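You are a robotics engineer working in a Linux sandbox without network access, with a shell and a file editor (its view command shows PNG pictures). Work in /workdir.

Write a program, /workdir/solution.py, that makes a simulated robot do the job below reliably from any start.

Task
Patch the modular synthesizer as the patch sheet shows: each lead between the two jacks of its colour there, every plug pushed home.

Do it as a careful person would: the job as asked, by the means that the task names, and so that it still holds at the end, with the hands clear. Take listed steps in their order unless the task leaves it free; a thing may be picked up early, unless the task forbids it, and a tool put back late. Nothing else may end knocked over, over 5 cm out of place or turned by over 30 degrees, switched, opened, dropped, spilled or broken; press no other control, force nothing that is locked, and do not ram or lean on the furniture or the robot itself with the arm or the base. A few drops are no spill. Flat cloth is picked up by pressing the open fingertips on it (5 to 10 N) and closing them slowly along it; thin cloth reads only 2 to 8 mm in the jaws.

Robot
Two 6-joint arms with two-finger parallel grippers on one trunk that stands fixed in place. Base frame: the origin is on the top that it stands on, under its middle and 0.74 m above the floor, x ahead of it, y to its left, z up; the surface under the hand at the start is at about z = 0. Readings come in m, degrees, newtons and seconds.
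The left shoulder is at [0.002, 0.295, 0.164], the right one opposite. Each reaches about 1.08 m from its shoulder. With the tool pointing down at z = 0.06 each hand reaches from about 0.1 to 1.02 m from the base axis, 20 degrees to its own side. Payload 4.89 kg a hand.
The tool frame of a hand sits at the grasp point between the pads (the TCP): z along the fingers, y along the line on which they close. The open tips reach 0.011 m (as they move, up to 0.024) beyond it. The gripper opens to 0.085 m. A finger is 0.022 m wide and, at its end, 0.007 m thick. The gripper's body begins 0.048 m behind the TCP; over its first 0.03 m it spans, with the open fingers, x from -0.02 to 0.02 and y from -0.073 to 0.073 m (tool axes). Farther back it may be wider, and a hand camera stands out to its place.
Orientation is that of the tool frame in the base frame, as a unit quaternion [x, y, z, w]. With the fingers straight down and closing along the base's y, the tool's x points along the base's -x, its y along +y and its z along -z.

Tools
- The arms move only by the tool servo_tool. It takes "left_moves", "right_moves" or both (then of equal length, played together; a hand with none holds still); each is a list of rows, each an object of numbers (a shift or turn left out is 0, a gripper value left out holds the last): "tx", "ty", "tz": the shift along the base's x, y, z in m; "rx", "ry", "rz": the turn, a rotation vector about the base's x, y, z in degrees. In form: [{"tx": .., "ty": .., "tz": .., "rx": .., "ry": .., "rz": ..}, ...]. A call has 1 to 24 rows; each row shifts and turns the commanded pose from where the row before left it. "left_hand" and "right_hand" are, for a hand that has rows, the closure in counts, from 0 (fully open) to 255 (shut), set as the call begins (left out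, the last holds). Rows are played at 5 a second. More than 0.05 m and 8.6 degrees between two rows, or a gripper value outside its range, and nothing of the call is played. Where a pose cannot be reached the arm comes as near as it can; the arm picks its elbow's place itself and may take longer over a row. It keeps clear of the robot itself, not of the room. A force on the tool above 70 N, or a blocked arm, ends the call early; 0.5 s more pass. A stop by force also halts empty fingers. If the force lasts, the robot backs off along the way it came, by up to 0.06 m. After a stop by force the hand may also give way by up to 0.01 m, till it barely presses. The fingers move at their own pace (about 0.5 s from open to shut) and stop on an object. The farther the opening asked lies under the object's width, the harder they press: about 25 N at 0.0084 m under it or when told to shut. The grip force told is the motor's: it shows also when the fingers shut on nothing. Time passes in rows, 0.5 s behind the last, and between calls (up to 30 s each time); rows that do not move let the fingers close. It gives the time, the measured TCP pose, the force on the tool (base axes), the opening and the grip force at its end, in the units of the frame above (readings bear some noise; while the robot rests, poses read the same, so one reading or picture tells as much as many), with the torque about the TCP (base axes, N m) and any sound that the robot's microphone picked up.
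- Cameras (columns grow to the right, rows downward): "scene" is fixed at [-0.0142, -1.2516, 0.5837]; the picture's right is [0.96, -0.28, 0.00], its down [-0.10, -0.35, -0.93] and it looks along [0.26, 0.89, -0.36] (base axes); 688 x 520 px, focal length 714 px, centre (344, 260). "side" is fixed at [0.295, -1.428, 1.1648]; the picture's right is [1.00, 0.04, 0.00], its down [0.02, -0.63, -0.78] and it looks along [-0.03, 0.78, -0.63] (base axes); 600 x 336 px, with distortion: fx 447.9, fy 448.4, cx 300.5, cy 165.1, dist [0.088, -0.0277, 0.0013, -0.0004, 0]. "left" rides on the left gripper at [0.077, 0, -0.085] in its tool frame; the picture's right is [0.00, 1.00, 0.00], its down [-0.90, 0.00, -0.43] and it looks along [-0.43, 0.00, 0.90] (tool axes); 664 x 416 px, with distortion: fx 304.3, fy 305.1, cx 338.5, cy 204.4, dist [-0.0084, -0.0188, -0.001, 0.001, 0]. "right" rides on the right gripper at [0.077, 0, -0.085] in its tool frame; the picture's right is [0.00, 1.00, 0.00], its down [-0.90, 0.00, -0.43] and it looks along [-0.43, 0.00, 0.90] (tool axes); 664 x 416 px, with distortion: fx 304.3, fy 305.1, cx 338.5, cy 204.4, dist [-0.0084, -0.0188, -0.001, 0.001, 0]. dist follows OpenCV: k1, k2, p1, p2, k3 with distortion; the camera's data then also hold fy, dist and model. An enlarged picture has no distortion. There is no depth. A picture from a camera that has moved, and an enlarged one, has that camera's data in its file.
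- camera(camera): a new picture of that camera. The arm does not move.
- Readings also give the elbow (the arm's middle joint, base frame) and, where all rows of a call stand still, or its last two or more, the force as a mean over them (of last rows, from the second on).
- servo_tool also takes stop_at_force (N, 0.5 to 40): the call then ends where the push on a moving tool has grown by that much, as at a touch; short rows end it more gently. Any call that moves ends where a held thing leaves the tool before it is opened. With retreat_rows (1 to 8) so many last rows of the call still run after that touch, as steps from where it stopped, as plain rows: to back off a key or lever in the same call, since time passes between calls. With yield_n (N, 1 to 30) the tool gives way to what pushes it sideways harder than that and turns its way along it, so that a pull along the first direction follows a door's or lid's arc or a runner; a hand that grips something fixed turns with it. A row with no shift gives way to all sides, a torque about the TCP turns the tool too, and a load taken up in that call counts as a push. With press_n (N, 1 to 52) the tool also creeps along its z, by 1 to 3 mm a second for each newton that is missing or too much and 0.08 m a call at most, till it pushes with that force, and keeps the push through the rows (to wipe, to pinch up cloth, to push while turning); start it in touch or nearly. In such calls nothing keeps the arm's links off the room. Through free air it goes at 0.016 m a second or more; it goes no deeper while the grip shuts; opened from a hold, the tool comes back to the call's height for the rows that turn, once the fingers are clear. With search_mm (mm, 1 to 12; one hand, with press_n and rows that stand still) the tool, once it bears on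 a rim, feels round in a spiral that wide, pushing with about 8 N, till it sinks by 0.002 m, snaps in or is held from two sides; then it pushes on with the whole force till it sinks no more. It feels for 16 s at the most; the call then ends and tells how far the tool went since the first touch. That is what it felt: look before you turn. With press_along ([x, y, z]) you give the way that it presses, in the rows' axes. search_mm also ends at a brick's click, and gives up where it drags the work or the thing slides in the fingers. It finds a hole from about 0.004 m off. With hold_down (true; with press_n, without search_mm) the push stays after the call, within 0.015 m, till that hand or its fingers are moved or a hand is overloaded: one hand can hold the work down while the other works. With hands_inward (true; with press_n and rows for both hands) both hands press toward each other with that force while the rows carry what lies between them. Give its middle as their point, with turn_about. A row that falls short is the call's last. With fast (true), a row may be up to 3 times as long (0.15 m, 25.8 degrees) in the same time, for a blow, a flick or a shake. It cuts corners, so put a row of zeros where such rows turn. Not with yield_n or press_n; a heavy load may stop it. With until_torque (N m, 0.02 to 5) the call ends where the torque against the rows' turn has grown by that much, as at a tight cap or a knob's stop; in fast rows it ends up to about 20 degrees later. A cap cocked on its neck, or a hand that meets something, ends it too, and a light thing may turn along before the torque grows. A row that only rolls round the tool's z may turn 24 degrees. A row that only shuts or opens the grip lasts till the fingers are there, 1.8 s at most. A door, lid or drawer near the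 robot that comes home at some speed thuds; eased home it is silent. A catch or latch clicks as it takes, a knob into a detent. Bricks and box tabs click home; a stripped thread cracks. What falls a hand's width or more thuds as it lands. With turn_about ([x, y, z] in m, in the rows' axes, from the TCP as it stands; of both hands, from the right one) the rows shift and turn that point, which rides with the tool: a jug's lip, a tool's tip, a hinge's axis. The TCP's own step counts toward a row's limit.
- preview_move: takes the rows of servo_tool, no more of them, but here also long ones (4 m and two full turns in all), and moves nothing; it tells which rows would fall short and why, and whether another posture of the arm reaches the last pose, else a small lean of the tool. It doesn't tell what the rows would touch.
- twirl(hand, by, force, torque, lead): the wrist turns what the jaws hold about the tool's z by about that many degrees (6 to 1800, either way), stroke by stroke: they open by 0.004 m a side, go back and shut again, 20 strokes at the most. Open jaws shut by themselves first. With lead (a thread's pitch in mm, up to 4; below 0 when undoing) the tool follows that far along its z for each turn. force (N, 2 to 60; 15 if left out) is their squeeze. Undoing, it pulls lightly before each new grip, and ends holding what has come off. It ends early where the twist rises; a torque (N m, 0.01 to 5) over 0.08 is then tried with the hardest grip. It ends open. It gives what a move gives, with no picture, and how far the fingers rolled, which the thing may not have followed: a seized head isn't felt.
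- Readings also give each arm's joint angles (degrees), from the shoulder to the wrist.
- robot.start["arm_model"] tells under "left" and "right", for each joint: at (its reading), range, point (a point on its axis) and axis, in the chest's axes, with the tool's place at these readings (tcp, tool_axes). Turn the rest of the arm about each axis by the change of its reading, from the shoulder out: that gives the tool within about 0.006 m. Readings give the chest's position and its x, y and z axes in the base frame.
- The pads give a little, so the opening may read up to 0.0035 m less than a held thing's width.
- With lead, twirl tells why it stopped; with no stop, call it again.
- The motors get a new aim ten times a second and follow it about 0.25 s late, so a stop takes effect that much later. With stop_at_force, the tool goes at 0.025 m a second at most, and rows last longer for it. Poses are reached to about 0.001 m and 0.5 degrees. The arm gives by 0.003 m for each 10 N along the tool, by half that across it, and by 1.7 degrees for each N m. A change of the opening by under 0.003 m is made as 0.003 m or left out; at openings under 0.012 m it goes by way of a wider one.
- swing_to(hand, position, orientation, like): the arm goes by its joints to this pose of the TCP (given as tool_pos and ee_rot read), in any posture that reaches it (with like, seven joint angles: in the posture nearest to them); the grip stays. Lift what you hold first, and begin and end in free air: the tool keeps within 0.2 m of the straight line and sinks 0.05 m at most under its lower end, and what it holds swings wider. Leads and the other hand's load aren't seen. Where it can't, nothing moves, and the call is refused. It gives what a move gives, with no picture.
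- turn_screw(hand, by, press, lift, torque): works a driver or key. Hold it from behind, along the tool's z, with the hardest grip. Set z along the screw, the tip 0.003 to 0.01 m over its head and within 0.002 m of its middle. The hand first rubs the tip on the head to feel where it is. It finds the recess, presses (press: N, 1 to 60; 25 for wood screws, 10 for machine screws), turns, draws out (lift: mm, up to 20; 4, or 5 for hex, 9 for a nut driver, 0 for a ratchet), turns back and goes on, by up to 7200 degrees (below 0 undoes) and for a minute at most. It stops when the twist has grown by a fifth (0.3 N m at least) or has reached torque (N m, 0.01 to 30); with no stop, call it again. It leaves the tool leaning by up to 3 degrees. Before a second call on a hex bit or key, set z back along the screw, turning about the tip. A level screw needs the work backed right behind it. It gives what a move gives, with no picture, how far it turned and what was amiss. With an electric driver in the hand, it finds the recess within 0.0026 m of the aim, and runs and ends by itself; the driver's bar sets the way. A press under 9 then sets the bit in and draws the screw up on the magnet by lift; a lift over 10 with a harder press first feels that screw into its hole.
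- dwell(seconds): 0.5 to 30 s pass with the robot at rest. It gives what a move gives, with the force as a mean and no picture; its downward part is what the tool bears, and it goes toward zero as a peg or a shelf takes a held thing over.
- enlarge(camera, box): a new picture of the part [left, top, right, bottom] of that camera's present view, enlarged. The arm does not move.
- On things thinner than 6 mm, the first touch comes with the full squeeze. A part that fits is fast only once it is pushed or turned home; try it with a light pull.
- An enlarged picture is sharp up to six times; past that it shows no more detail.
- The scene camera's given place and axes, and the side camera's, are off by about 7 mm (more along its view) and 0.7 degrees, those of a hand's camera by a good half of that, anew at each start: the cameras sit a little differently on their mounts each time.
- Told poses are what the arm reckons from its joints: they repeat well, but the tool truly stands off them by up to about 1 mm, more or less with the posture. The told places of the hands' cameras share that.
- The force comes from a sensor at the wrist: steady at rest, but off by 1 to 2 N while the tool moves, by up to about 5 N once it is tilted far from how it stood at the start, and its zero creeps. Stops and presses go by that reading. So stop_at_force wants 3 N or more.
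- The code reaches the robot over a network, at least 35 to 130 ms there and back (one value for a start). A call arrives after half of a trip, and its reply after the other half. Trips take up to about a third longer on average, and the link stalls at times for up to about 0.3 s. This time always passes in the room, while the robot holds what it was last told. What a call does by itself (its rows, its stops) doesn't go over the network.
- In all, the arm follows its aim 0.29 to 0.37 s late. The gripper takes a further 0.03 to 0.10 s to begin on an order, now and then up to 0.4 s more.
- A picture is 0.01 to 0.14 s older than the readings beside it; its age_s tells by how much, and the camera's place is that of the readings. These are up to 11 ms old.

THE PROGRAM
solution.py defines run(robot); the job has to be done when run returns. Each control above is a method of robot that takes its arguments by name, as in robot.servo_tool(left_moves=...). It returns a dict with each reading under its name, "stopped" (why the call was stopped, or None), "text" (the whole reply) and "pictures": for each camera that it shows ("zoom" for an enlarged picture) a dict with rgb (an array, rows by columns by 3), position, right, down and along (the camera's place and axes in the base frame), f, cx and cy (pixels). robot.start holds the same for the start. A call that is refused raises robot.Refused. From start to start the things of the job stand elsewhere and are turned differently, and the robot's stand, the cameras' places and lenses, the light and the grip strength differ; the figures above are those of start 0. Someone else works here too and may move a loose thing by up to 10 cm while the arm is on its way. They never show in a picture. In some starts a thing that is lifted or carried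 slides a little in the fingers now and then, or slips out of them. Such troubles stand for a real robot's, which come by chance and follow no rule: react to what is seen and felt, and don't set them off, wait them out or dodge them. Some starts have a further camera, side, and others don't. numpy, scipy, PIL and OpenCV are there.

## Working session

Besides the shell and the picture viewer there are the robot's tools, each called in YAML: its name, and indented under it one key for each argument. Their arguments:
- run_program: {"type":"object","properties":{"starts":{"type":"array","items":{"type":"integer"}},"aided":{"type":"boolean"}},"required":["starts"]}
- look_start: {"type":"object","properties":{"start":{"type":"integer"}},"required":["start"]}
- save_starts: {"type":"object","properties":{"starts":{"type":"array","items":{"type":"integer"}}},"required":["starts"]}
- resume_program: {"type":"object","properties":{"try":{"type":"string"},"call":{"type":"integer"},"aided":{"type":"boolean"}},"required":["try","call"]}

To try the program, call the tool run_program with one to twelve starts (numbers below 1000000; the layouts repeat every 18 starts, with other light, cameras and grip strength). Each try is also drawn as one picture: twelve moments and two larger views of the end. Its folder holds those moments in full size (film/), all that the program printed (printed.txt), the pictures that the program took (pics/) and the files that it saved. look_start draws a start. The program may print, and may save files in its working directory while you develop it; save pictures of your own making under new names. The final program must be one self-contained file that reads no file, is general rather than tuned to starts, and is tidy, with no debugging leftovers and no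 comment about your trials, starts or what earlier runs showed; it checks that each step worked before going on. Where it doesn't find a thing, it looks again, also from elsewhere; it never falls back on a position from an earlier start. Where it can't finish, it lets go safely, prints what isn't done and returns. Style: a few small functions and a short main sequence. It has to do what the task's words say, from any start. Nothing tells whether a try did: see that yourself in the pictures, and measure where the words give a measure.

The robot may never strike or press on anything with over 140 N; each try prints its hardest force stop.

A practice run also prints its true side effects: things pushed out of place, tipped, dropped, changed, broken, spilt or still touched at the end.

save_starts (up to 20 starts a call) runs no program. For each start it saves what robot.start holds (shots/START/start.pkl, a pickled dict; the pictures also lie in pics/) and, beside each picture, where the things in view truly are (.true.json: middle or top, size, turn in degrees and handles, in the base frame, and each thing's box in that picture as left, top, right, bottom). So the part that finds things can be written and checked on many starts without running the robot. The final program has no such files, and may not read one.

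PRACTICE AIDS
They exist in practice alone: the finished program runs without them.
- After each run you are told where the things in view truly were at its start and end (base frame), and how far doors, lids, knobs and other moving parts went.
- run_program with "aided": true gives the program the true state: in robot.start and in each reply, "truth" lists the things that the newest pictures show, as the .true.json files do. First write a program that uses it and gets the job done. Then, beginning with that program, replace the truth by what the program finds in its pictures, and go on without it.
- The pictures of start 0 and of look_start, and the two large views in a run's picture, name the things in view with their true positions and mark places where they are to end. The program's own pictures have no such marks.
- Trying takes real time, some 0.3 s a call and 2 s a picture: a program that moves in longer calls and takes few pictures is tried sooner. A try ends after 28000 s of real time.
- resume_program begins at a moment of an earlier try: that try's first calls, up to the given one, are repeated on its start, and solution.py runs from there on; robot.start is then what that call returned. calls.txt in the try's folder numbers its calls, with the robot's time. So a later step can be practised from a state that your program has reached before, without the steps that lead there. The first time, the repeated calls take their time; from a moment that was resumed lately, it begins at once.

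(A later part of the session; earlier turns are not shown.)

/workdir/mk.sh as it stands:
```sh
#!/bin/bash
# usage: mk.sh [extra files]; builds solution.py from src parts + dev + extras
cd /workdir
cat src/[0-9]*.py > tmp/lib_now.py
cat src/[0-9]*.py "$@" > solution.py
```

```bash
cd /workdir && ./mk.sh && cat solution.py | sed -n 1,520p
```

```text
"""Patch the modular synthesizer as its patch sheet shows.

The hand cameras find the panel, are calibrated on its jacks, and read the sheet.
Each lead is lifted by one plug, so that the other hangs pin down and can be taken so in
mid-air. When both hands hold a plug that way, each sets its plug in and pushes it home.
"""
import collections
import functools
import itertools

import cv2
import numpy as np
from scipy.optimize import least_squares
from scipy.spatial.transform import Rotation

X, Y, UP = np.eye(3)

# The panel, from its middle: u to the right, v to the back. Jacks 0-9 are the front row.
PANEL_HEIGHT = 0.048
PANEL_HALF = np.array([0.1645, 0.067])
MODULE = 0.06096
COLUMNS = (np.arange(10) - 4.5) * MODULE / 2
JACKS = np.array([(u, v) for v in (-0.0423, -0.0051) for u in COLUMNS])
KNOBS = np.array([(u, 0.0381) for u in COLUMNS])
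RING, FINE = 0.0053, 0.0002

# The sheet: its lean, the scale of its drawing and the height of the drawing's middle.
SHEET_LEAN, SHEET_SCALE, SHEET_HEIGHT = np.radians(30), 1.29, 0.1635

# A plug, along its axis from the front face of its barrel.
PIN, BARREL, SLEEVE, RADIUS = 0.014, 0.026, 0.036, 0.0055
Plug = collections.namedtuple("Plug", "face axis")

# Hues as log(red / green) and log(green / blue), with the panel's print taken for grey.
HUES = {"red": (0.92, 0.03), "yellow": (0.19, 1.07), "orange": (0.61, 0.69),
        "purple": (0.42, -0.69), "blue": (-0.37, -0.56), "green": (-0.65, 0.43)}
DULL_HUES = [(0.0, 0.0), (0.13, 0.18), (0.32, 0.38), (0.38, 0.1), (-0.15, -0.15)]

# The hand, in the tool frame.
PAD_TIP, PAD_HALF = 0.0238, 0.011
SLANT = np.array([np.sin(np.radians(35)), 0.0, np.cos(np.radians(35))])
BY_BARREL = Plug(np.array([0.0045, 0.0, 0.0337]), SLANT)
BY_SHOULDER = Plug(np.array([PAD_HALF, 0.0, PAD_TIP]) + BARREL * SLANT, SLANT)
EYE = np.array([0.077, 0.0, -0.085])
SIGHT = np.array([-0.204, 0.0, 0.979])
JOINT_RANGE = np.array([[-150, 150], [-60, 100], [10, 160], [-60, 267], [20, 160], [-171, 171]])
PARKED = np.array([-12.0, -30.0, 95.0, 65.0, 90.0, 0.0])


class Trouble(Exception):
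    """A step did not work."""


def attempt(step, *arguments):
    """Does a step; returns whether it worked, and tells what went wrong if not."""
    try:
        step(*arguments)
    except Trouble as trouble:
        print(f"Trouble: {trouble}.")
        return False
    return True


# ---------------------------------------------------------------- geometry

def unit(v):
    v = np.asarray(v, float)
    return v / np.maximum(np.linalg.norm(v, axis=-1, keepdims=True), 1e-12)


def cross(a, b):
    return np.array([a[1] * b[2] - a[2] * b[1], a[2] * b[0] - a[0] * b[2], a[0] * b[1] - a[1] * b[0]])


def length(v):
    return float(np.linalg.norm(v))


def angle(a, b):
    return float(np.degrees(np.arccos(np.clip(unit(a) @ unit(b), -1, 1))))


def level(radians):
    return np.array([np.cos(radians), np.sin(radians), 0.0])


def turn(axis, degrees):
    return Rotation.from_rotvec(unit(axis) * np.radians(degrees)).as_matrix()


def frame(z, y):
    """Axes, as columns, with the given z and with y as near to the given one as can be."""
    z = unit(z)
    y = unit(y - z * (z @ y))
    return np.column_stack([cross(y, z), y, z])


def change(start, end):
    """The shift and the turn, in degrees, from one pose to another."""
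    return np.r_[end[0] - start[0], Rotation.from_matrix(end[1] @ start[1].T).as_rotvec(degrees=True)]


def span(start, end):
    """Distance and angle from one pose to another."""
    row = change(start, end)
    return length(row[:3]), length(row[3:])


def part_way(start, end, share):
    row = change(start, end) * share
    return start[0] + row[:3], Rotation.from_rotvec(row[3:], degrees=True).as_matrix() @ start[1]


def shifted(pose, by):
    return pose[0] + by, pose[1]


def drawn_back(pose, by):
    return shifted(pose, -by * pose[1][:, 2])


def in_room(pose, plug):
    return Plug(pose[0] + pose[1] @ plug.face, pose[1] @ plug.axis)


def in_hand(pose, plug):
    return Plug((plug.face - pose[0]) @ pose[1], plug.axis @ pose[1])


def holding(held, face, heading, axis=-UP):
    """The tool pose that has a held plug's face at a place, with the hand off to that heading from it."""
    axes = frame(axis, cross(axis, level(heading))) @ frame(held.axis, Y).T
    return face - axes @ held.face, axes


def lattice(low, high, step):
    return np.stack(np.meshgrid(*(np.arange(a, b + 1e-9, step) for a, b in zip(low, high))), -1).reshape(-1, 3)


def corners(points):
    return np.array(list(itertools.product(*zip(points.min(0), points.max(0)))))


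def rod_gaps(points, rods):
    """Distances from points (rows) to the surfaces of rods (columns), each two ends and a radius."""
    start, along = rods[:, :3], rods[:, 3:6] - rods[:, :3]
    offset = points[:, None] - start
    share = np.clip((offset * along).sum(2) / np.maximum((along * along).sum(1), 1e-12), 0, 1)
    return np.linalg.norm(offset - share[..., None] * along, axis=2) - rods[:, 6]


class Plane:
    """A rectangle's middle with its right and up directions."""

    def __init__(self, middle, right, up):
        self.middle, self.right, self.up = np.asarray(middle, float), right, up

    def at(self, uv):
        uv = np.asarray(uv, float)
        return self.middle + uv[..., :1] * self.right + uv[..., 1:2] * self.up

    def grid(self, width, height, step):
        u, v = (np.arange(-round(size / step / 2), round(size / step / 2) + 1) * step
                for size in (width, height))
        return self.at(np.stack(np.meshgrid(u, v), -1))

    def moved(self, middle):
        return Plane(middle, self.right, self.up)


def panel_plane(middle, heading):
    return Plane(middle, level(heading - np.pi / 2), level(heading))


def sheet_plane(middle, heading):
    up = UP * np.cos(SHEET_LEAN) + level(heading) * np.sin(SHEET_LEAN)
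    return Plane(middle, SHEET_SCALE * level(heading - np.pi / 2), SHEET_SCALE * up)


# ---------------------------------------------------------------- the arms' shape

def forward(side, joints):
    """The tool's pose and the arm's links as rods; side is 1 for the left arm, -1 for the right."""
    pan, lift, bend, nod, tip, roll = np.radians(joints)
    ahead = level(-side * pan)
    inward = -side * cross(UP, ahead)
    shoulder = np.array([0.06, 0.42 * side, 0.164])
    elbow = shoulder + 0.425 * (ahead * np.sin(lift) + UP * np.cos(lift))
    wrist = elbow + 0.392 * (ahead * np.sin(lift + bend) + UP * np.cos(lift + bend))
    pitch = lift + bend - nod
    link = ahead * np.cos(pitch) - UP * np.sin(pitch)
    z = -(UP * np.cos(pitch) + ahead * np.sin(pitch)) * np.sin(tip) + inward * np.cos(tip)
    x = -link * np.cos(roll) + cross(z, link) * np.sin(side * roll)
    hub = wrist + 0.134 * inward + 0.1 * link
    rods = np.array([[*a, *b, r] for a, b, r in (
        (shoulder - 0.164 * UP, shoulder, 0.075),
        (shoulder, shoulder + 0.145 * inward, 0.068),
        (shoulder + 0.138 * inward, elbow + 0.138 * inward, 0.056),
        (elbow + 0.145 * inward, elbow, 0.066),
        (elbow, wrist, 0.045),
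        (wrist - 0.015 * inward, wrist + 0.134 * inward, 0.046),
        (hub - 0.125 * link, hub, 0.046),
        (hub - 0.025 * z, hub + 0.115 * z, 0.043))])
    return (hub + 0.242 * z, np.column_stack([x, cross(z, x), z])), rods


def inverse(side, pose):
    """The joints for a tool pose with the elbow up, or None."""
    place, axes = pose
    z = axes[:, 2]
    hub = place - 0.242 * z - [0.06, 0.42 * side, 0.164]
    radius = np.hypot(hub[0], hub[1])
    if radius < 0.17:
        return None
    heading = np.arctan2(hub[1], hub[0]) + side * np.arcsin(0.134 / radius)
    ahead = level(heading)
    pitch = (np.arctan2(-z @ ahead, -z[2]) + np.pi) % (2 * np.pi) - np.pi
    link = ahead * np.cos(pitch) - UP * np.sin(pitch)
    out, high = (hub - 0.1 * link) @ ahead, hub[2] - 0.1 * link[2]
    cosine = (out ** 2 + high ** 2 - 0.425 ** 2 - 0.392 ** 2) / (2 * 0.425 * 0.392)
    if abs(cosine) > 1:
        return None
    bend = np.arccos(cosine)
    lift = np.arctan2(out, high) - np.arctan2(0.392 * np.sin(bend), 0.425 + 0.392 * cosine)
    tip = np.arccos(np.clip(-side * z @ cross(UP, ahead), -1, 1))
    roll = side * np.arctan2(axes[:, 0] @ cross(z, link), -axes[:, 0] @ link)
    joints = np.degrees([-side * heading, lift, bend, lift + bend - pitch, tip, roll])
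    return joints if np.all((JOINT_RANGE[:, 0] < joints) & (joints < JOINT_RANGE[:, 1])) else None


@functools.lru_cache(maxsize=None)
def finger_points(opening):
    """Points on the two fingertips, in the tool frame."""
    across = np.linspace(-PAD_HALF, PAD_HALF, 5)
    layers = ((0.0, PAD_TIP), (0.0075, PAD_TIP), (0.0135, 0.018))
    return np.array([(x, side * (opening / 2 + y), z) for y, end in layers for x in across
                     for z in np.linspace(-0.012, end, 7) for side in (-1, 1)])


@functools.lru_cache(maxsize=None)
def hand_balls(opening):
    """Balls that hold the hand behind its fingertips, camera included, in the tool frame."""
    half = opening / 2
    balls = [(0.082, 0, -0.101, 0.023), (0.052, 0, -0.118, 0.012), (0, 0, -0.125, 0.043)]
    for side in (-1, 1):
        balls += [(0, side * (half + 0.011), -0.022, 0.017), (0, side * (half + 0.025), -0.030, 0.017),
                  (0, side * (half + 0.008), -0.045, 0.020), (0, side * (half + 0.037), -0.048, 0.018),
                  (0, side * (half + 0.048), -0.067, 0.018), (0, side * 0.02, -0.080, 0.029)]
        balls += [(-0.046, side * 0.008, z, 0.013) for z in (-0.095, -0.115)]
    return np.array(balls)


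def link_balls(rods):
    share = np.linspace(0, 1, 7)[:, None, None]
    centres = rods[:, :3] * (1 - share) + rods[:, 3:6] * share
    return np.column_stack([centres.reshape(-1, 3), np.tile(rods[:, 6], 7)])


# ---------------------------------------------------------------- the room

def solid(*faces):
    """A convex body from its faces, each an outward normal and a point."""
    return np.array([[*unit(normal), unit(normal) @ np.asarray(point, float)] for normal, point in faces])


def block(plane, low, high, top):
    """The upright block over a rectangle of a level plane."""
    return solid((-plane.right, plane.at(low)), (-plane.up, plane.at(low)),
                 (plane.right, plane.at(high)), (plane.up, plane.at(high)), (UP, top * UP))


def solid_gap(points, radii, solids):
    return min(((points @ body[:, :3].T - body[:, 3]).max(1) - radii).min() for body in solids)


class Room:
    """What the arms have to keep clear of, and what has been plugged in so far."""

    MAST = np.array([[0, 0, 0, 0, 0, 0.07, 0.05], [-0.08, 0, 0.09, 0.03, 0, 0.09, 0.035],
                     [0, 0, 0.1, -0.2, 0, 0.8, 0.025]])

    def __init__(self):
        self.panel = self.sheet = self.lettering = None
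        self.plugged, self.home, self.desk_views = {}, set(), []
        self.build()

    def jack(self, number):
        return self.panel.at(JACKS[number])

    def build(self):
        """hard stops everything, clutter all but the fingertips; cords may lie within soft."""
        self.hard = [solid((UP, -0.001 * UP)), solid((X, -0.36 * X))]
        self.clutter = [solid((UP, 0.008 * UP))]
        self.soft = [solid((UP, 0.03 * UP))]
        self.rods = self.MAST
        panel = self.panel
        if panel is None:
            self.soft += [solid((UP, 0.27 * UP)), solid((-Y, 0.57 * Y))]
            return
        top = panel.middle[2]
        self.hard += [block(panel, -PANEL_HALF + (0, 0.002), PANEL_HALF - (0, 0.002), top - 0.001),
                      solid((-panel.up, panel.at((0, 0.34)))), solid((panel.right, panel.at((-0.68, 0)))),
                      block(panel, (0.6, -0.1), (2, 1), 0.3)]
        self.hard += [block(panel, (u - 0.007, -0.069), (u + 0.007, 0.069), top + 0.005)
                      for u in (-0.1585, 0.1585)]
        self.clutter.append(block(panel, (0.4, -0.12), (2, 1), 0.024))
        ahead, high = (0.1, 0.105) if self.plugged else (0.04, 0.06)
        self.soft.append(block(panel, -PANEL_HALF - (0, ahead), PANEL_HALF + (0, ahead - 0.04), top + high))
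        self.hard.append(self.sheet_stand())
        knobs = [[*p, *(p + 0.011 * UP), 0.012] for p in panel.at(KNOBS)]
        self.rods = np.vstack([self.MAST, knobs])

    def sheet_stand(self):
        sheet = self.sheet
        if sheet is None:
            return block(self.panel, (-0.45, 0.09), (0.45, 1), 0.28)
        front = unit(cross(sheet.right, sheet.up))
        return solid((front, sheet.middle + 0.008 * front), (UP, 0.275 * UP),
                     (sheet.right, sheet.at((0.169, 0))), (-sheet.right, sheet.at((-0.169, 0))))

    def hides(self, eye, places):
        """Which of the places lie behind the sheet from there."""
        sheet = self.sheet
        front = cross(sheet.right, sheet.up)
        share = (sheet.middle - eye) @ front / ((places - eye) @ front)
        uv = (eye + share[:, None] * (places - eye) - sheet.middle) @ np.transpose([sheet.right, sheet.up])
        return np.all(np.abs(uv / SHEET_SCALE ** 2 + (0, 0.028)) < (0.166, 0.118), axis=1) & (share > 0)

    def note(self, jack, colour):
        """Notes the plug that stands in a jack; None for no plug."""
        self.home.discard(jack)
        self.plugged = {number: plug for number, plug in {**self.plugged, jack: colour}.items() if plug}
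        self.build()

    def plug_rods(self, but=None, cords=False):
        """The standing plugs as rods, with the upright starts of their cords if wanted."""
        parts = [(BARREL - 0.002, 0.007), (SLEEVE, 0.0045)] + [(0.046, 0.004)] * cords
        places = [self.jack(number) for number in self.plugged if number != but]
        return np.array([[*p, *(p + high * UP), radius] for p in places for high, radius in parts]).reshape(-1, 7)

# ---------------------------------------------------------------- pictures

class View:
    """A picture with its camera; mount is the camera's shift and turn from where it is told to be."""

    def __init__(self, picture, mount, white):
        self.picture, self.rgb, self.white = picture, picture["rgb"], white
        left, _, right = np.linalg.svd([picture["right"], picture["down"], picture["along"]])
        self.told = left @ right
        self.focal = np.array([picture["f"], picture.get("fy", picture["f"])])
        self.centre = np.array([picture["cx"], picture["cy"]]) - 0.5
        self.lens = np.asarray(picture.get("dist", np.zeros(5)), float)
        self.set_mount(mount)

    def set_mount(self, mount):
        self.eye = self.picture["position"] + mount[:3] @ self.told
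        self.axes = Rotation.from_rotvec(mount[3:]).as_matrix() @ self.told

    def depth(self, points):
        return (points - self.eye) @ self.axes[2]

    def scale(self, points):
        """Pixels to the metre at these points."""
        return self.focal[0] / np.maximum(self.depth(points), 1e-3)

    def project(self, points):
        local = (points - self.eye) @ self.axes.T
        x, y = (np.clip(local[..., k] / np.maximum(local[..., 2], 1e-3), -2, 2) for k in (0, 1))
        k1, k2, p1, p2, k3 = self.lens
        square = np.minimum(x * x + y * y, 2)
        gain = 1 + square * (k1 + square * (k2 + square * k3))
        bent = [x * gain + 2 * p1 * x * y + p2 * (square + 2 * x * x),
                y * gain + p1 * (square + 2 * y * y) + 2 * p2 * x * y]
        return np.stack(bent, -1) * self.focal + self.centre

    def shows(self, points):
        pixels = self.project(points)
        return np.all((pixels > 1) & (pixels < np.array(self.rgb.shape[1::-1]) - 2), axis=-1)

    def on_level(self, point, height):
        """The place at that height which is seen in line with a point."""
        return self.eye + (point - self.eye) * (height - self.eye[2]) / (point[2] - self.eye[2])

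    def sample(self, points, image):
        return pick(image, self.project(points))

    def grey(self):
        return self.rgb.astype(np.float32).mean(2)

    def hue(self):
        logs = np.log(cv2.GaussianBlur(self.rgb.astype(np.float32), (0, 0), 0.7) + 6)
        return logs[..., :2] - logs[..., 1:] - np.float32(self.white)

    def mask(self, colour, near):
        """From 0 to 1, how surely each pixel has this colour; glints on things near that point are filled."""
        def off(hue):
            return np.hypot(self.hue[..., 0] - hue[0], self.hue[..., 1] - hue[1])

        rivals = [hue for name, hue in HUES.items() if name != colour] + DULL_HUES
        sure = np.clip(0.5 + (np.min([off(hue) for hue in rivals], 0) - off(HUES[colour])) / 0.2, 0, 1)
        size = 2 * int(0.0013 * self.scale(near)) + 1
        return cv2.morphologyEx(sure, cv2.MORPH_CLOSE, cv2.getStructuringElement(cv2.MORPH_ELLIPSE, (size, size)))


def pick(image, pixels):
    """An image's values at the given pixels, zero outside it."""
    flat = pixels.reshape(-1, 2).astype(np.float32)
    padded = np.vstack([flat, np.zeros((-len(flat) % 256, 2), np.float32)]).reshape(-1, 256, 2)
    values = cv2.remap(image, padded, None, cv2.INTER_LINEAR)
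    return values.reshape(-1, *image.shape[2:])[:len(flat)].reshape(pixels.shape[:-1] + image.shape[2:])


@functools.lru_cache(maxsize=None)
def panel_pattern(step):
    """The panel's print in shades of grey: dark strips, knobs and jacks."""
    uv = Plane(np.zeros(3), X, Y).grid(0.304, 0.126, step / 2)[..., :2]
    pattern = np.full(uv.shape[:2], 0.7, np.float32)
    in_module = (uv[..., 0] + MODULE / 2) % MODULE - MODULE / 2
    pattern[(np.abs(in_module) < 0.0282) & (np.abs(uv[..., 1] + 0.0382) < 0.0156)] = 0.28
    for centres, radius, shade in ((KNOBS, 0.008, 0.22), (JACKS, RING, 0.48)):
        for centre in centres:
            pattern[np.linalg.norm(uv - centre, axis=2) < radius] = shade
    return cv2.GaussianBlur(pattern, (0, 0), 1.2)[::2, ::2].copy()


def match_panel(view, planes, width, height, step):
    """How well the panel's print is seen at best in any of the planes, and that plane set on it."""
    pattern = panel_pattern(step)
    smooth = cv2.GaussianBlur(view.grey, (0, 0), 0.4 * step * view.scale(planes[0].middle)) - view.grey.mean()
    grain = np.random.default_rng(0).standard_normal((500, 500), np.float32)
    best = (-1.0, None)
    for plane in planes:
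        grid = plane.grid(width, height, step)
        flat = view.sample(grid, smooth) + grain[:grid.shape[0], :grid.shape[1]]
        _, score, _, (column, row) = cv2.minMaxLoc(cv2.matchTemplate(flat, pattern, cv2.TM_CCOEFF_NORMED))
        if score > best[0]:
            best = score, plane.moved(grid[row + pattern.shape[0] // 2, column + pattern.shape[1] // 2])
    return best


def heading_of(plane):
    return np.arctan2(plane.right[1], plane.right[0]) + np.pi / 2


def find_panel(view):
    planes = [panel_plane((0.33, 0, PANEL_HEIGHT), heading) for heading in np.radians(np.arange(-40, 41, 2))]
    score, rough = match_panel(view, planes, 0.9, 0.6, 0.002)
    planes = [panel_plane(rough.middle, heading_of(rough) + more) for more in np.radians(np.arange(-2, 2, 0.5))]
    return match_panel(view, planes, 0.324, 0.144, 0.001) if score > 0.4 else (score, None)


def find_sheet(view, panel):
    score, sheet = 0, sheet_plane(panel.at((0, 0.23)) + (SHEET_HEIGHT - PANEL_HEIGHT) * UP, heading_of(panel))
    for reach, degrees, width, step in ((0.1, 20, 0.7, 0.003), (0.02, 4, 0.36, 0.002), (0.004, 1, 0.334, 0.001)):
        middle, heading = sheet.middle * (1, 1, 0) + SHEET_HEIGHT * UP, heading_of(sheet)
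        planes = [sheet_plane(middle + level(heading) * reach * a, heading + np.radians(degrees) * b)
                  for a, b in itertools.product(np.linspace(-1, 1, 11), np.linspace(-1, 1, 9))]
        score, sheet = match_panel(view, planes, width, width - 0.18, step)
    return score, sheet


def find_rings(view, panel, reach=0.0045):
    """The numbers of the jacks whose rings are seen near their places, and the rings' pixels."""
    step = 0.0002
    offsets = Plane(np.zeros(3), X, Y).grid(0.0128, 0.0128, step)[..., :2]
    rim = np.exp(-0.5 * ((np.linalg.norm(offsets, axis=2) - RING) / 0.0004) ** 2).astype(np.float32)
    outward = (unit(offsets) * rim[..., None]).astype(np.float32)
    numbers, pixels = [], []
    for number, place in enumerate(panel.at(JACKS)):
        grid = panel.moved(place).grid(0.0128 + 2 * reach, 0.0128 + 2 * reach, step)
        if not view.shows(grid[::len(grid) - 1, ::len(grid) - 1]).all():
            continue
        flat = cv2.GaussianBlur(view.sample(grid, view.grey), (0, 0), 1.5)
        slope = np.stack(np.gradient(flat)[::-1], -1) * (1 if number >= 10 else -1)
        size = np.linalg.norm(slope, axis=2, keepdims=True)
        slope = (slope / np.sqrt(size + 1e-3)).astype(np.float32)
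        fit = cv2.matchTemplate(slope, outward, cv2.TM_CCORR)
        total = cv2.matchTemplate(np.sqrt(size).astype(np.float32), rim, cv2.TM_CCORR)
        _, peak, _, (column, row) = cv2.minMaxLoc(fit)
        if peak > 0.8 * total[row, column] and 0 < min(row, column) and max(row, column) < len(fit) - 1:
            shift = [(a - c) / (2 * (a - 2 * b + c)) for a, b, c in
                     (fit[row, column - 1:column + 2], fit[row - 1:row + 2, column])]
            uv = (np.array([column, row]) + shift - len(fit) // 2) * step
            numbers.append(number)
            pixels.append(view.project(panel.moved(place).at(uv)))
    return numbers, np.array(pixels)


def adjust(panel, sightings):
    """The panel's pose and both cameras' mounts that explain the sightings (side, view, rings) best."""
    def unpack(x):
        return panel_plane(x[:3], x[3]), {1: x[4:10], -1: x[10:16]}, x[16:].reshape(-1, 3)

    def misfit(x):
        plane, mounts, wobble = unpack(x)
        parts = [wobble.ravel() / 0.0004, [(x[2] - PANEL_HEIGHT) / 0.001]]
        parts += [mount / np.repeat([0.004, 0.008], 3) for mount in mounts.values()]
        for (side, view, (numbers, pixels)), shift in zip(sightings, wobble):
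            view.set_mount(mounts[side])
            places = plane.at(JACKS[numbers]) + shift
            parts.append(((view.project(places) - pixels) / view.scale(places)[:, None]).ravel() / 0.0002)
        return np.concatenate(parts)

    start = np.r_[panel.middle, heading_of(panel), np.zeros(12 + 3 * len(sightings))]
    return unpack(least_squares(misfit, start, loss="soft_l1", f_scale=2.0, x_scale=0.001).x)[:2]


def markings(grey, valid, uv):
    """Fine light and dark marks in a square-on picture, and the part of it that counts as the panel's face."""
    valid = np.float32(valid & np.all(np.abs(uv + (0, 0.018)) < (0.151, 0.045), axis=-1))
    valid = cv2.erode(cv2.morphologyEx(valid, cv2.MORPH_CLOSE, np.ones((5, 5))), np.ones((9, 9)))
    fine, coarse = (cv2.GaussianBlur(np.log(grey + 8) * valid, (0, 0), blur)
                    / (cv2.GaussianBlur(valid, (0, 0), blur) + 1e-4) for blur in (1.5, 7))
    return np.tanh((fine - coarse) / 0.15) * valid, valid


def read_lettering(sightings):
    """The marks on the empty panel, laid out by its jacks, as most of the fullest sightings show them."""
```

```bash
cd /workdir && sed -n 520,1060p solution.py
```

```text
    """The marks on the empty panel, laid out by its jacks, as most of the fullest sightings show them."""
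    uv, marks = Plane(np.zeros(3), X, Y).grid(0.36, 0.18, FINE)[..., :2], []
    for _, view, (numbers, pixels) in sorted(sightings, key=lambda sighting: -len(sighting[2][0]))[:5]:
        layout = cv2.perspectiveTransform(uv, cv2.findHomography(JACKS[numbers], pixels)[0])
        marks.append(markings(pick(view.grey, layout), True, uv)[0])
    return np.median(marks, 0)


def find_jack(view, room, jack):
    """Where a jack is seen, by the lettering around it that neither leads nor the held pin hide; else where it was."""
    uv = Plane(np.r_[JACKS[jack], 0], X, Y).grid(0.06, 0.06, FINE)[..., :2]
    grid, place = room.panel.at(uv), room.jack(jack)
    toward = unit((view.eye - place) * (1, 1, 0))
    along, across = (grid - place) @ toward, (grid - place) @ cross(toward, UP)
    clear = (along > -0.028) & ((along > -0.004) | (np.abs(across) > 0.003))
    dull = np.linalg.norm(view.sample(grid, view.hue), axis=2) < 0.42
    seen, valid = markings(view.sample(grid, view.grey), view.shows(grid) & clear & dull, uv)
    known = cv2.getRectSubPix(room.lettering, (421, 421), JACKS[jack] / FINE + (900, 450))
    power = np.maximum(cv2.matchTemplate(known ** 2, valid, cv2.TM_CCORR) * (seen ** 2).sum(), 1e4)
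    _, score, _, best = cv2.minMaxLoc(cv2.matchTemplate(known, seen, cv2.TM_CCORR) / np.sqrt(power))
    return room.panel.at(JACKS[jack] + (60 - np.array(best)) * FINE) if score > 0.38 else place


def print_hue(view, panel):
    """The mean hue of the panel's light print."""
    grid = panel.moved(panel.at((0, 0.008))).grid(0.29, 0.04, 0.002)
    grid = grid[view.shows(grid)]
    grey = view.sample(grid, view.grey)
    return view.sample(grid, view.hue)[grey > 0.8 * np.median(grey)].mean(0) + view.white


def read_sheet(view, sheet):
    """For each colour on the sheet its two jacks, or None if the picture leaves a doubt."""
    shares = []
    for colour in HUES:
        mask = view.mask(colour, sheet.middle)
        shares.append([cv2.blur(view.sample(sheet.moved(place).grid(0.014, 0.014, 0.0005), mask), (13, 13))
                       [6:-6, 6:-6].max() for place in sheet.at(JACKS)])
    shares = np.array(shares)
    marked = (shares > 0.7) & (shares == shares.max(0))
    patch = {colour: list(np.flatnonzero(row)) for colour, row in zip(HUES, marked) if row.any()}
    clear = view.shows(sheet.at(JACKS)).all() and patch and all(len(jacks) == 2 for jacks in patch.values())
    return patch if clear else None


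# ---------------------------------------------------------------- plugs in pictures

# Where a plug has its colour (weight above 0) and where not: mm behind its face, mm aside, weight.
PROBES = np.array([(s, t, 1 / 21) for s in (2, 7, 13, 19, 24) for t in (-3.8, 0, 3.8)]
                  + [(s, 0, 2 / 21) for s in (29, 34, 39)]
                  + [(s, t, -1 / 20) for s in (2, 7, 13, 19, 24) for t in (-7.5, 7.5)]
                  + [(s, t, -1 / 20) for s in (32, 37) for t in (-5.5, 5.5)]
                  + [(s, t, -2 / 20) for s, t in ((-3.5, -3.5), (-3.5, 3.5), (-8, 0))]) * (0.001, 0.001, 1)


def pointing(elevations, step):
    """Directions all round at each of the elevations, about that many degrees apart."""
    return np.array([level(heading) * np.cos(rise) + UP * np.sin(rise) for rise in np.radians(elevations)
                     for heading in np.linspace(0, 2 * np.pi, int(360 * np.cos(rise) / step) + 2)[1:]])


def likeness(views, masks, faces, axes):
    """How much each of these plugs looks like what the masks show, 1 at best."""
    total = 0
    for view, mask in zip(views, masks):
        aside = unit(np.cross(axes, faces - view.eye))
        points = faces[:, None] - PROBES[:, :1] * axes[:, None] + PROBES[:, 1:2] * aside[:, None]
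        total = total + view.sample(points, mask) @ PROBES[:, 2]
    return total / len(views)


def contour(view, plug):
    """Points on the barrel's outline as the view has it, and the way outward at each."""
    face, axis = plug
    sight = face - BARREL / 2 * axis - view.eye
    aside = unit(cross(axis, sight))
    bulge = -np.sign(axis @ sight) * cross(aside, axis)
    points = [(face - s * axis + RADIUS * way, way)
              for s in np.linspace(0.002, BARREL - 0.002, 10) for way in (aside, -aside)]
    points += [(face + RADIUS * (np.sin(a) * aside + np.cos(a) * bulge), axis) for a in np.linspace(-1.1, 1.1, 12)]
    return np.array(points).transpose(1, 0, 2)


def edges(view, mask, plug, reach):
    """For each point of the contour the nearby edge's pixel, the way across it, and whether there is one."""
    points, outward = contour(view, plug)
    pixels, scale = view.project(points), view.scale(plug.face)
    across = unit(view.project(points + 0.001 * outward) - pixels)
    offsets = np.arange(-round(2 * reach * scale) - 4, round(2 * reach * scale) + 5) / 2
    lines = pixels[:, None] + offsets[:, None] * across[:, None]
    shades = pick(cv2.GaussianBlur(view.rgb.astype(np.float32), (0, 0), 0.8), lines)
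    wide = max(2.0, 0.0005 * scale) * across[:, None]
    fall = pick(mask, lines - wide) - pick(mask, lines + wide)
    slope = np.linalg.norm(np.gradient(shades, axis=1), axis=2)
    best = np.clip((slope * (fall > 0.4)).argmax(1), 1, len(offsets) - 2)
    rows = np.arange(len(points))
    close = np.abs(offsets - offsets[best][:, None]) < wide.std() * 2.2
    weights = np.maximum(slope - 0.6 * slope[rows, best][:, None], 0) * close + 1e-9
    found = pixels + across * ((weights @ offsets) / weights.sum(1))[:, None]
    return found, across, fall[rows, best] > 0.4


def refine(views, masks, plug, doubt):
    """The plug set on the edges in the pictures; doubt is how far off its place may be."""
    axes = frame(plug.axis, X if abs(plug.axis[0]) < 0.7 else Y)

    def varied(x):
        return Plug(plug.face + x[:3], unit(plug.axis + axes[:, :2] @ x[3:] * 20))

    def misfit(x):
        parts = [x[:3] / doubt, x[3:] / 0.01]
        for view, (found, across, seen) in zip(views, sightings):
            off = ((view.project(contour(view, varied(x))[0]) - found) * across).sum(1)
            parts.append(off[seen] / (0.3 + 0.00005 * len(views) ** 2 * view.scale(plug.face) / 2))
        return np.concatenate(parts)

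    x = np.zeros(5)
    for reach in (0.0025, 0.0012, 0.0006):
        sightings = [edges(view, mask, varied(x), reach) for view, mask in zip(views, masks)]
        x = least_squares(misfit, x, loss="soft_l1", x_scale=0.001, max_nfev=15).x
    return varied(x)


def find_plugs(views, colour, places, directions, doubt=0.003, least=0.62):
    """The plugs of a colour that lie at any of the places, the likeliest first."""
    masks = [view.mask(colour, places.mean(0)) for view in views]
    thickness = np.min([view.sample(places, cv2.distanceTransform(np.uint8(mask > 0.5), cv2.DIST_L2, 5))
                        / view.scale(places) for view, mask in zip(views, masks)], 0)
    axes = np.repeat(directions, 11, 0)
    ahead = axes * np.tile(np.linspace(0.003, BARREL - 0.003, 11), len(directions))[:, None]
    found = []
    for _ in range(10):
        if thickness.max() < 0.0033:
            break
        seed = places[thickness.argmax()]
        best = likeness(views, masks, seed + ahead, axes).argmax()
        plug = refine(views, masks, Plug(seed + ahead[best], axes[best]), doubt)
        score = likeness(views, masks, plug.face[None], plug.axis[None])[0]
        thickness[np.linalg.norm(places - seed, axis=1) < 0.009] = 0
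        if score > least:
            found.append((score, plug))
            thickness[rod_gaps(places, np.r_[plug.face, plug.face - SLEEVE * plug.axis, 0.01][None])[:, 0] < 0] = 0
    return [plug for _, plug in sorted(found, key=lambda entry: -entry[0])]


def slide_of(view, colour, plug):
    """How far a plug is seen ahead of where it should be along its axis, or None."""
    aside = unit(cross(plug.axis, view.eye - plug.face))
    rim = [plug.face + RADIUS * (np.sin(a) * aside + np.cos(a) * cross(aside, plug.axis))
           for a in np.linspace(-0.9, 0.9, 11)]
    slides = np.arange(-0.012, 0.012, 0.0001)
    shown = view.sample(rim + slides[:, None, None] * plug.axis, view.mask(colour, plug.face)).mean(1)
    fall = np.convolve(shown, np.repeat([-1, 0, 1], [20, 1, 20]) / 20, "valid")
    return slides[20 + fall.argmax()] if fall.max() > 0.3 else None


def pin_tip(view, plug):
    """Where the tip of a plug's pin is seen, near where it should be."""
    aside = unit(cross(plug.axis, view.eye - plug.face))
    near = cross(aside, plug.axis)
    tip = plug.face + PIN * plug.axis
    shape = [(tip + 0.0009 * (np.sin(a) * aside + np.cos(a) * near), plug.axis) for a in np.linspace(-1, 1, 6)]
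    for way in (aside, -aside):
        shape += [(tip - s * plug.axis + 0.00175 * way, way) for s in np.linspace(0.002, 0.009, 12)]
        shape += [(tip - s * plug.axis + (0.0009 + 0.6 * s) * way, unit(way + 0.6 * plug.axis))
                  for s in (0.0001, 0.0005, 0.0009)]
    points, outward = np.array(shape).transpose(1, 0, 2)
    steps = lattice((-0.002, -0.0007, 0), (0.002, 0.0002, 0), 0.00005)
    shifts = steps[:, :1] * aside + steps[:, 1:2] * plug.axis
    smooth = cv2.GaussianBlur(view.rgb.astype(np.float32), (0, 0), 1.0)
    inside, outside = (view.sample(points + shifts[:, None] + by * outward, smooth) for by in (-0.00012, 0.00012))
    bare = np.linalg.norm(view.sample(points + shifts[:, None] - 0.0005 * outward, view.hue), axis=2) < 0.6
    score = (np.sqrt(np.linalg.norm(inside - outside, axis=2)) * bare).mean(1)
    return tip + shifts[(score - np.square((steps + (0, 0.00025, 0)) / (0.003, 0.0008, 1)).sum(1)).argmax()]


def find_hole(view, place, reach):
    """Where the dark hole of the jack at a place is seen, or None; it may be twice as far off along the view."""
    toward = unit((view.eye - place) * (1, 1, 0))
    grid = Plane(place, cross(toward, UP), toward).grid(0.007 + 2 * reach, 0.007 + 4.5 * reach, 0.0001)
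    radius = np.linalg.norm(Plane(np.zeros(3), X, Y).grid(0.007, 0.007, 0.0001), axis=2)
    shades = np.interp(radius, [0.0019, 0.0023, 0.0026, 0.0029], [0, 1.3, 1.3, 1]).astype(np.float32)
    fit = cv2.matchTemplate(view.sample(grid, view.grey), shades, cv2.TM_CCOEFF_NORMED)
    _, score, _, (column, row) = cv2.minMaxLoc(fit)
    return grid[row + 35, column + 35] if score > 0.6 else None


def clutter(view, plug):
    """The share of the desk beside a plug, where the fingers go, that is covered by leads."""
    spots = [plug.face - s * plug.axis + t * unit(cross(UP, plug.axis))
             for s in np.arange(0.002, 0.03, 0.002) for t in np.r_[-0.02:-0.007:0.002, 0.008:0.021:0.002]]
    return sum(view.sample(np.array(spots), view.mask(colour, plug.face)).mean() for colour in HUES)


# ---------------------------------------------------------------- an arm

def counts(opening):
    return int(round(np.clip(253 - opening * 2850, 0, 255))) if opening > 0 else 255


def arm_rods(side, joints, opening):
    """An arm with its hand as rods."""
    (place, axes), rods = forward(side, joints)
    hand = hand_balls(opening)
    centres = place + hand[:, :3] @ axes.T
    fingers = [*(place - 0.02 * axes[:, 2]), *(place + 0.02 * axes[:, 2]), opening / 2 + 0.014]
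    return np.vstack([rods, np.column_stack([centres, centres, hand[:, 3]]), fingers])


def play(rows, **options):
    """One call with rows for one arm or both; returns why it was stopped, or None."""
    for arm, moves in rows.items():
        options[arm.name + "_moves"] = [dict(zip(("tx", "ty", "tz", "rx", "ry", "rz"), map(float, row)))
                                        for row in moves]
    try:
        reply = arm.robot.servo_tool(**options)
    except arm.robot.Refused as refusal:
        raise Trouble(f"a move was refused ({refusal})")
    for each in (arm, arm.other):
        each.read(reply)
    arm.sounds += [line for line in reply["text"].splitlines() if line.startswith("heard")]
    return reply["stopped"]


def glide(paths, pace=1.0, **options):
    """Takes each arm through its poses, all together and with a soft start and stop."""
    paths = {arm: [arm.pose, *poses] for arm, poses in paths.items()}
    legs = np.max([[length(np.divide(span(a, b), (0.048, 8.4))) for a, b in zip(poses, poses[1:])]
                   for poses in paths.values()], 0)
    marks = np.r_[0, np.cumsum(legs * 1.6 / pace + 1e-6)]
    calls = int(marks[-1] / 23) + 1
    for call in range(calls):
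        eased = (1 - np.cos(np.linspace(0, np.pi, int(marks[-1] / calls) + 3))) / 2
        stages = np.interp((call + eased) / calls * marks[-1], marks, np.arange(len(marks))).clip(0, len(legs) - 1e-9)
        rows = {}
        for arm, poses in paths.items():
            way = [part_way(poses[int(stage)], poses[int(stage) + 1], stage % 1) for stage in stages]
            rows[arm] = [change(a, b) for a, b in zip(way, way[1:])]
        stopped = play(rows, **options)
        if stopped:
            raise Trouble(f"a move was stopped ({stopped})")
    for arm, poses in paths.items():
        distance, degrees = span(arm.pose, poses[-1])
        if distance > 0.01 or degrees > 3:
            raise Trouble(f"the {arm.name} arm fell short")


class Arm:
    """One arm with its hand and camera; held is the pose in the hand of a plug that is fit to be set in."""

    def __init__(self, robot, side, room):
        self.robot, self.side, self.room = robot, side, room
        self.name = "left" if side > 0 else "right"
        self.mount, self.white = np.zeros(6), np.zeros(2)
        self.other = self.held = self.tip = None
        self.gripping, self.sounds, self.strain = False, [], np.zeros(3)
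        self.read(robot.start)

    def read(self, reply):
        self.pose = (np.array(reply[self.name + "_tool_pos"]),
                     Rotation.from_quat(reply[self.name + "_ee_rot"]).as_matrix())
        self.joints = np.delete(reply[self.name + "_joint angles"], 2)
        self.opening = reply[self.name + "_grip_width"]
        self.force = np.array(reply[self.name + "_ft_force"])
        self.rods = arm_rods(self.side, self.joints, round(self.opening, 2))
        if not self.holds:
            self.gripping, self.held = False, None

    @property
    def holds(self):
        return self.gripping and self.opening > 0.002

    def heard(self, sound):
        """Whether there was such a sound while this arm moved, since it was last asked."""
        count = len(self.sounds)
        self.sounds = [line for line in self.sounds if sound not in line]
        return len(self.sounds) < count

    # --- what is free

    def gap(self, joints, opening, travelling=False, other=None, **plugs):
        """The least room, beyond the margins, between the arm in this posture and anything else."""
        room = self.room
        (place, axes), rods = forward(self.side, joints)
        tips = place + finger_points(opening) @ axes.T
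        hand = hand_balls(opening)
        hand = np.column_stack([place + hand[:, :3] @ axes.T, hand[:, 3]])
        links = link_balls(rods[3:]) + (0, 0, 0, 0.012)
        balls = np.vstack([hand, links])
        solids = room.hard + (room.soft if travelling else [])
        fixed = np.vstack([room.rods, room.plug_rods(**plugs)])
        robot = np.vstack([self.other.rods if other is None else other, room.MAST, rods[:2]])
        return min(solid_gap(tips, 0, solids), solid_gap(balls[:, :3], balls[:, 3], solids + room.clutter),
                   rod_gaps(tips, fixed).min(), rod_gaps(tips[::7], robot).min() - 0.02,
                   (rod_gaps(hand[:, :3], fixed).min(1) - hand[:, 3]).min(),
                   (rod_gaps(balls[:, :3], robot).min(1) - balls[:, 3]).min() - 0.015,
                   (rod_gaps(hand[:, :3], rods[2:5]).min(1) - hand[:, 3]).min() - 0.01,
                   (rod_gaps(links[:, :3], rods[2:3]).min(1) - links[:, 3]).reshape(7, -1)[:, 3:].min())

    def posture(self, pose, opening, travelling=False, **which):
        """The joints for a pose that is in reach and free, or None."""
        joints = inverse(self.side, pose)
        margin = 0.008 if travelling else 0.0
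        return joints if joints is not None and self.gap(joints, opening, travelling, **which) > margin else None

    def can_follow(self, poses, opening, **which):
        """Whether the arm gets from each of the poses to the next in a straight line."""
        last = inverse(self.side, poses[0])
        for start, end in zip(poses, poses[1:]):
            for share in np.linspace(0, 1, int(length(np.divide(span(start, end), (0.012, 6)))) + 2)[1:]:
                joints = self.posture(part_way(start, end, share), opening, **which)
                if joints is None or last is None or np.abs(joints - last).max() > 40:
                    return False
                last = joints
        return True

    def route(self, goal, opening, **which):
        """Postures that lead through free air to the goal, or None."""
        def steps(a, b):
            return np.linspace(a, b, int(np.abs(b - a).max() / 3) + 2)[1:]

        def free(a, b):
            least = min(0.005, self.gap(a, opening, True, **which) - 0.003)
            return all(self.gap(joints, opening, True, **which) > least for joints in steps(a, b))

        def raised(joints, by):
            higher = inverse(self.side, shifted(forward(self.side, joints)[0], by * UP))
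            return joints if higher is None else higher

        start = self.joints
        random = np.random.default_rng(0)
        ways = [[]] + [[raised(start, by), raised(goal, by)] for by in (0.05, 0.12, 0.2)]
        ways += [[raised(start, 0.05), via, raised(goal, 0.05)] for via in
                 np.clip(random.normal((start + goal + PARKED) / 3, 22, (80, 6)), *JOINT_RANGE.T)]
        for way in ways:
            legs = list(zip([start] + way, way + [goal]))
            if all(free(a, b) for a, b in legs):
                return [joints for a, b in legs for joints in steps(a, b)]
        return None

    def can_come(self, poses, opening, **which):
        """Whether the arm gets through free air to the first of the poses, and then along them."""
        return (self.can_follow(poses, opening, **which)
                and self.route(inverse(self.side, poses[0]), opening, other=which.get("other")) is not None)

    # --- moving

    def go(self, *poses, pace=0.5):
        for pose in poses:
            glide({self: [pose]}, pace)

    def creep(self, pose, force):
        """Goes slowly toward a pose; returns whether that force stopped it."""
        count = min(int(span(self.pose, pose)[0] / 0.0012) + 1, 24)
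        return bool(play({self: [change(self.pose, pose) / count] * count}, stop_at_force=force))

    def bear(self, shift):
        """Aims that much farther against what is in the way; the arm's own give turns this into force."""
        aim, count = self.pose[0] + self.strain + shift, int(length(shift) / 0.0015) + 1
        stopped = play({self: [np.r_[shift / count, 0, 0, 0]] * count + [np.zeros(6)]})
        self.strain = np.zeros(3) if stopped else aim - self.pose[0]

    def ease(self):
        self.bear(-self.strain)
        self.strain = np.zeros(3)

    def open(self, opening):
        self.gripping, self.held = False, None
        play({self: np.zeros((2, 6))}, **{self.name + "_hand": counts(opening)})

    def grip(self):
        self.open(0.0)
        self.gripping = True

    def travel(self, goal, opening=0.0):
        """Goes by the joints through free air to a posture; an empty hand gets that opening there."""
        if goal is None:
            raise Trouble(f"the {self.name} arm has no free posture")
        if np.abs(goal - self.joints).max() > 0.5:
            way = self.route(goal, round(self.opening, 2))
            if way is None:
                raise Trouble(f"the {self.name} arm finds no free way")
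            glide({self: [forward(self.side, joints)[0] for joints in way]}, 0.7 if self.holds else 1.0)
        if not self.holds and abs(self.opening - opening) > 0.004:
            self.open(opening)

    def park(self):
        self.travel(PARKED)

    def lift(self, height):
        """Goes straight up, as near to that height as the arm can."""
        for rise in np.arange(height - self.pose[0][2], 0.005, -0.02):
            if self.can_follow([shifted(self.pose, min(rise, 0.04) * UP), shifted(self.pose, rise * UP)], 0.012):
                return self.go(shifted(self.pose, rise * UP), pace=0.7)

    def rise(self, degrees):
        """Turns by that much and rises with the fingers down, so that any cord slides off; fails if one tugs."""
        low = self.pose[0] + 0.02 * UP, turn(UP, degrees) @ self.pose[1]
        upright = frame(-UP, low[1][:, 1])
        ways = ([low, (np.r_[drawn_back(low, by)[0][:2], high], upright)]
                for high in (0.35, 0.3) for by in (0.1, 0.05, 0.0, -0.05, -0.1))
        way = next((way for way in ways if self.can_follow(way, 0.018)), None)
        if way is None:
            raise Trouble(f"the {self.name} hand has no room to rise")
        glide({self: way}, 0.7, stop_at_force=7)

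    def leave(self):
        """Draws the open hand back and rises, turning out from under a cord that has caught on it; then parks."""
        if self.pose[0][2] < 0.28:
            if self.opening < 0.015:
                self.open(0.018)
            back = drawn_back(self.pose, 0.05)
            for degrees in (0, -50 * self.side, 50 * self.side):
                self.go(back, pace=0.4)
                if attempt(self.rise, degrees):
                    break
            self.lift(0.3)
        self.park()

    # --- looking

    def viewpoint(self, eye, target, heading=None):
        """The nearest free posture that sets the camera at eye with the target clear of the fingers."""
        postures = []
        for towards in [heading] if heading is not None else np.radians(np.arange(0, 360, 30)):
            axes = frame(target - eye, level(towards + np.pi / 2)) @ frame(SIGHT, Y).T
            postures.append(self.posture((eye - axes @ EYE, axes), 0.0, travelling=True))
        postures = [joints for joints in postures if joints is not None]
        return min(postures, key=lambda joints: np.abs(joints - self.joints).max(), default=None)

    def view(self, around=None):
        """A new picture, enlarged on the given points if there are any."""
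        if around is None:
            return View(self.robot.camera(camera=self.name)["pictures"][self.name], self.mount, self.white)
        place, axes = self.pose
        whole = self.robot.start["pictures"][self.name]
        size = np.array(whole["rgb"].shape[1::-1])
        along = axes @ unit([-0.43, 0, 0.9026])
        here = View({**whole, "position": place + axes @ EYE, "right": axes[:, 1],
                     "down": cross(along, axes[:, 1]), "along": along}, self.mount, self.white)
        pixels = here.project(np.reshape(around, (-1, 3))).clip(0, size)
        half = size * np.clip((np.ptp(pixels, axis=0) / size).max(), 1 / 6, 1) / 2
        middle = np.clip((pixels.min(0) + pixels.max(0)) / 2, half, size - half)
        box = [int(round(edge)) for edge in np.r_[middle - half, middle + half]]
        return View(self.robot.enlarge(camera=self.name, box=box)["pictures"]["zoom"], self.mount, self.white)

    def look(self, eye, target, around=None, heading=None):
        """A picture of the target from eye, with the other arm parked; None if the camera cannot get there."""
        self.other.park()
        joints = self.viewpoint(np.asarray(eye, float), np.asarray(target, float), heading)
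        if joints is None:
            return None
        self.travel(joints)
        return self.view(around)


# ---------------------------------------------------------------- the survey

def outline(plane, half):
    return plane.at(np.array([(-1, -1), (1, -1), (1, 1), (-1, 1)]) * half)


def wake(robot):
    """The two arms, raised and drawn back."""
    room = Room()
    arms = [Arm(robot, side, room) for side in (1, -1)]
    arms[0].other, arms[1].other = arms[::-1]
    for arm in arms:
        place, axes = arm.pose
        above = np.r_[place[:2], max(place[2], 0.42)]
        arm.go((above, axes), (np.r_[min(place[0], 0.42), above[1:]], axes), pace=1.0)
    return arms, room


def locate_panel(arms):
    for arm, (x, y) in itertools.product(arms, ((0.3, 0.0), (0.3, 0.12), (0.3, -0.12), (0.38, 0.0))):
        view = arm.look((x, y, 0.48), (x, y, 0), heading=0.0)
        score, panel = find_panel(view) if view else (0, None)
        if score > 0.6:
            return panel
    raise Trouble("the synthesizer is not in sight")


def sheet_sightings(arms, panel):
    """The sheet's plane and the arm that sees it, from one place after another."""
    heading = heading_of(panel)
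    wide = sheet_plane(panel.at((0, 0.23)) + (SHEET_HEIGHT - PANEL_HEIGHT) * UP, heading)
    for arm, u in itertools.product(arms, (0.0, -0.1, 0.1)):
        view = arm.look(panel.at((u, -0.06)) + 0.35 * UP, wide.middle, outline(wide, (0.28, 0.12)), heading)
        score, sheet = find_sheet(view, panel) if view else (0, None)
        if score > 0.6:
            yield sheet, arm
    raise Trouble("the patch sheet cannot be read")


def calibrate(arms, room):
    """Looks at the jacks from several sides, and so finds the panel and the cameras' mounts exactly."""
    panel, sightings = room.panel, []
    target = panel.at((0, -0.022))
    for arm in arms:
        hues = []
        for u, v, high, heading in ((0, 0, 0.2, 0), (0.03, -0.03, 0.23, 75), (0.12, -0.08, 0.2, 35),
                                    (0, -0.13, 0.14, 0), (-0.17, -0.16, 0.135, -50), (-0.12, -0.08, 0.2, -35),
                                    (-0.03, -0.03, 0.23, -75), (0.06, 0, 0.28, 40), (-0.06, 0, 0.28, -40),
                                    (0, -0.05, 0.3, 0)):
            view = len(hues) < 6 and arm.look(panel.at((u * arm.side, v)) + high * UP, target,
                                              outline(panel.moved(target), (0.15, 0.035)),
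                                              heading_of(panel) + np.radians(heading * arm.side))
            if view:
                seen = match_panel(view, [panel], 0.33, 0.15, 0.001)[1]
                rings = find_rings(view, seen)
                if len(rings[0]) >= 8:
                    sightings.append((arm.side, view, rings))
                    hues.append(print_hue(view, seen))
        if len(hues) < 3:
            raise Trouble(f"the {arm.name} camera does not see the jacks")
        arm.white = np.median(hues, 0)
    room.panel, mounts = adjust(panel, sightings)
    room.lettering = read_lettering(sightings)
    for arm in arms:
        arm.mount = mounts[arm.side]


def survey(arms, room):
    """Finds the panel and the sheet; returns each lead's colour with its left and right jack."""
    room.panel = locate_panel(arms)
    room.build()
    room.sheet, _ = next(sheet_sightings(arms, room.panel))
    room.build()
    calibrate(arms, room)
    for room.sheet, arm in sheet_sightings(arms[::-1], room.panel):
        room.build()
        view = arm.view(outline(room.sheet, (0.168, 0.08)))
        patch = read_sheet(view, match_panel(view, [room.sheet], 0.33, 0.15, 0.001)[1])
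        if patch:
            return {colour: sorted(jacks, key=lambda jack: JACKS[jack, 0]) for colour, jacks in patch.items()}


# ---------------------------------------------------------------- a lead from the desk

def desk_views(arms, room):
```

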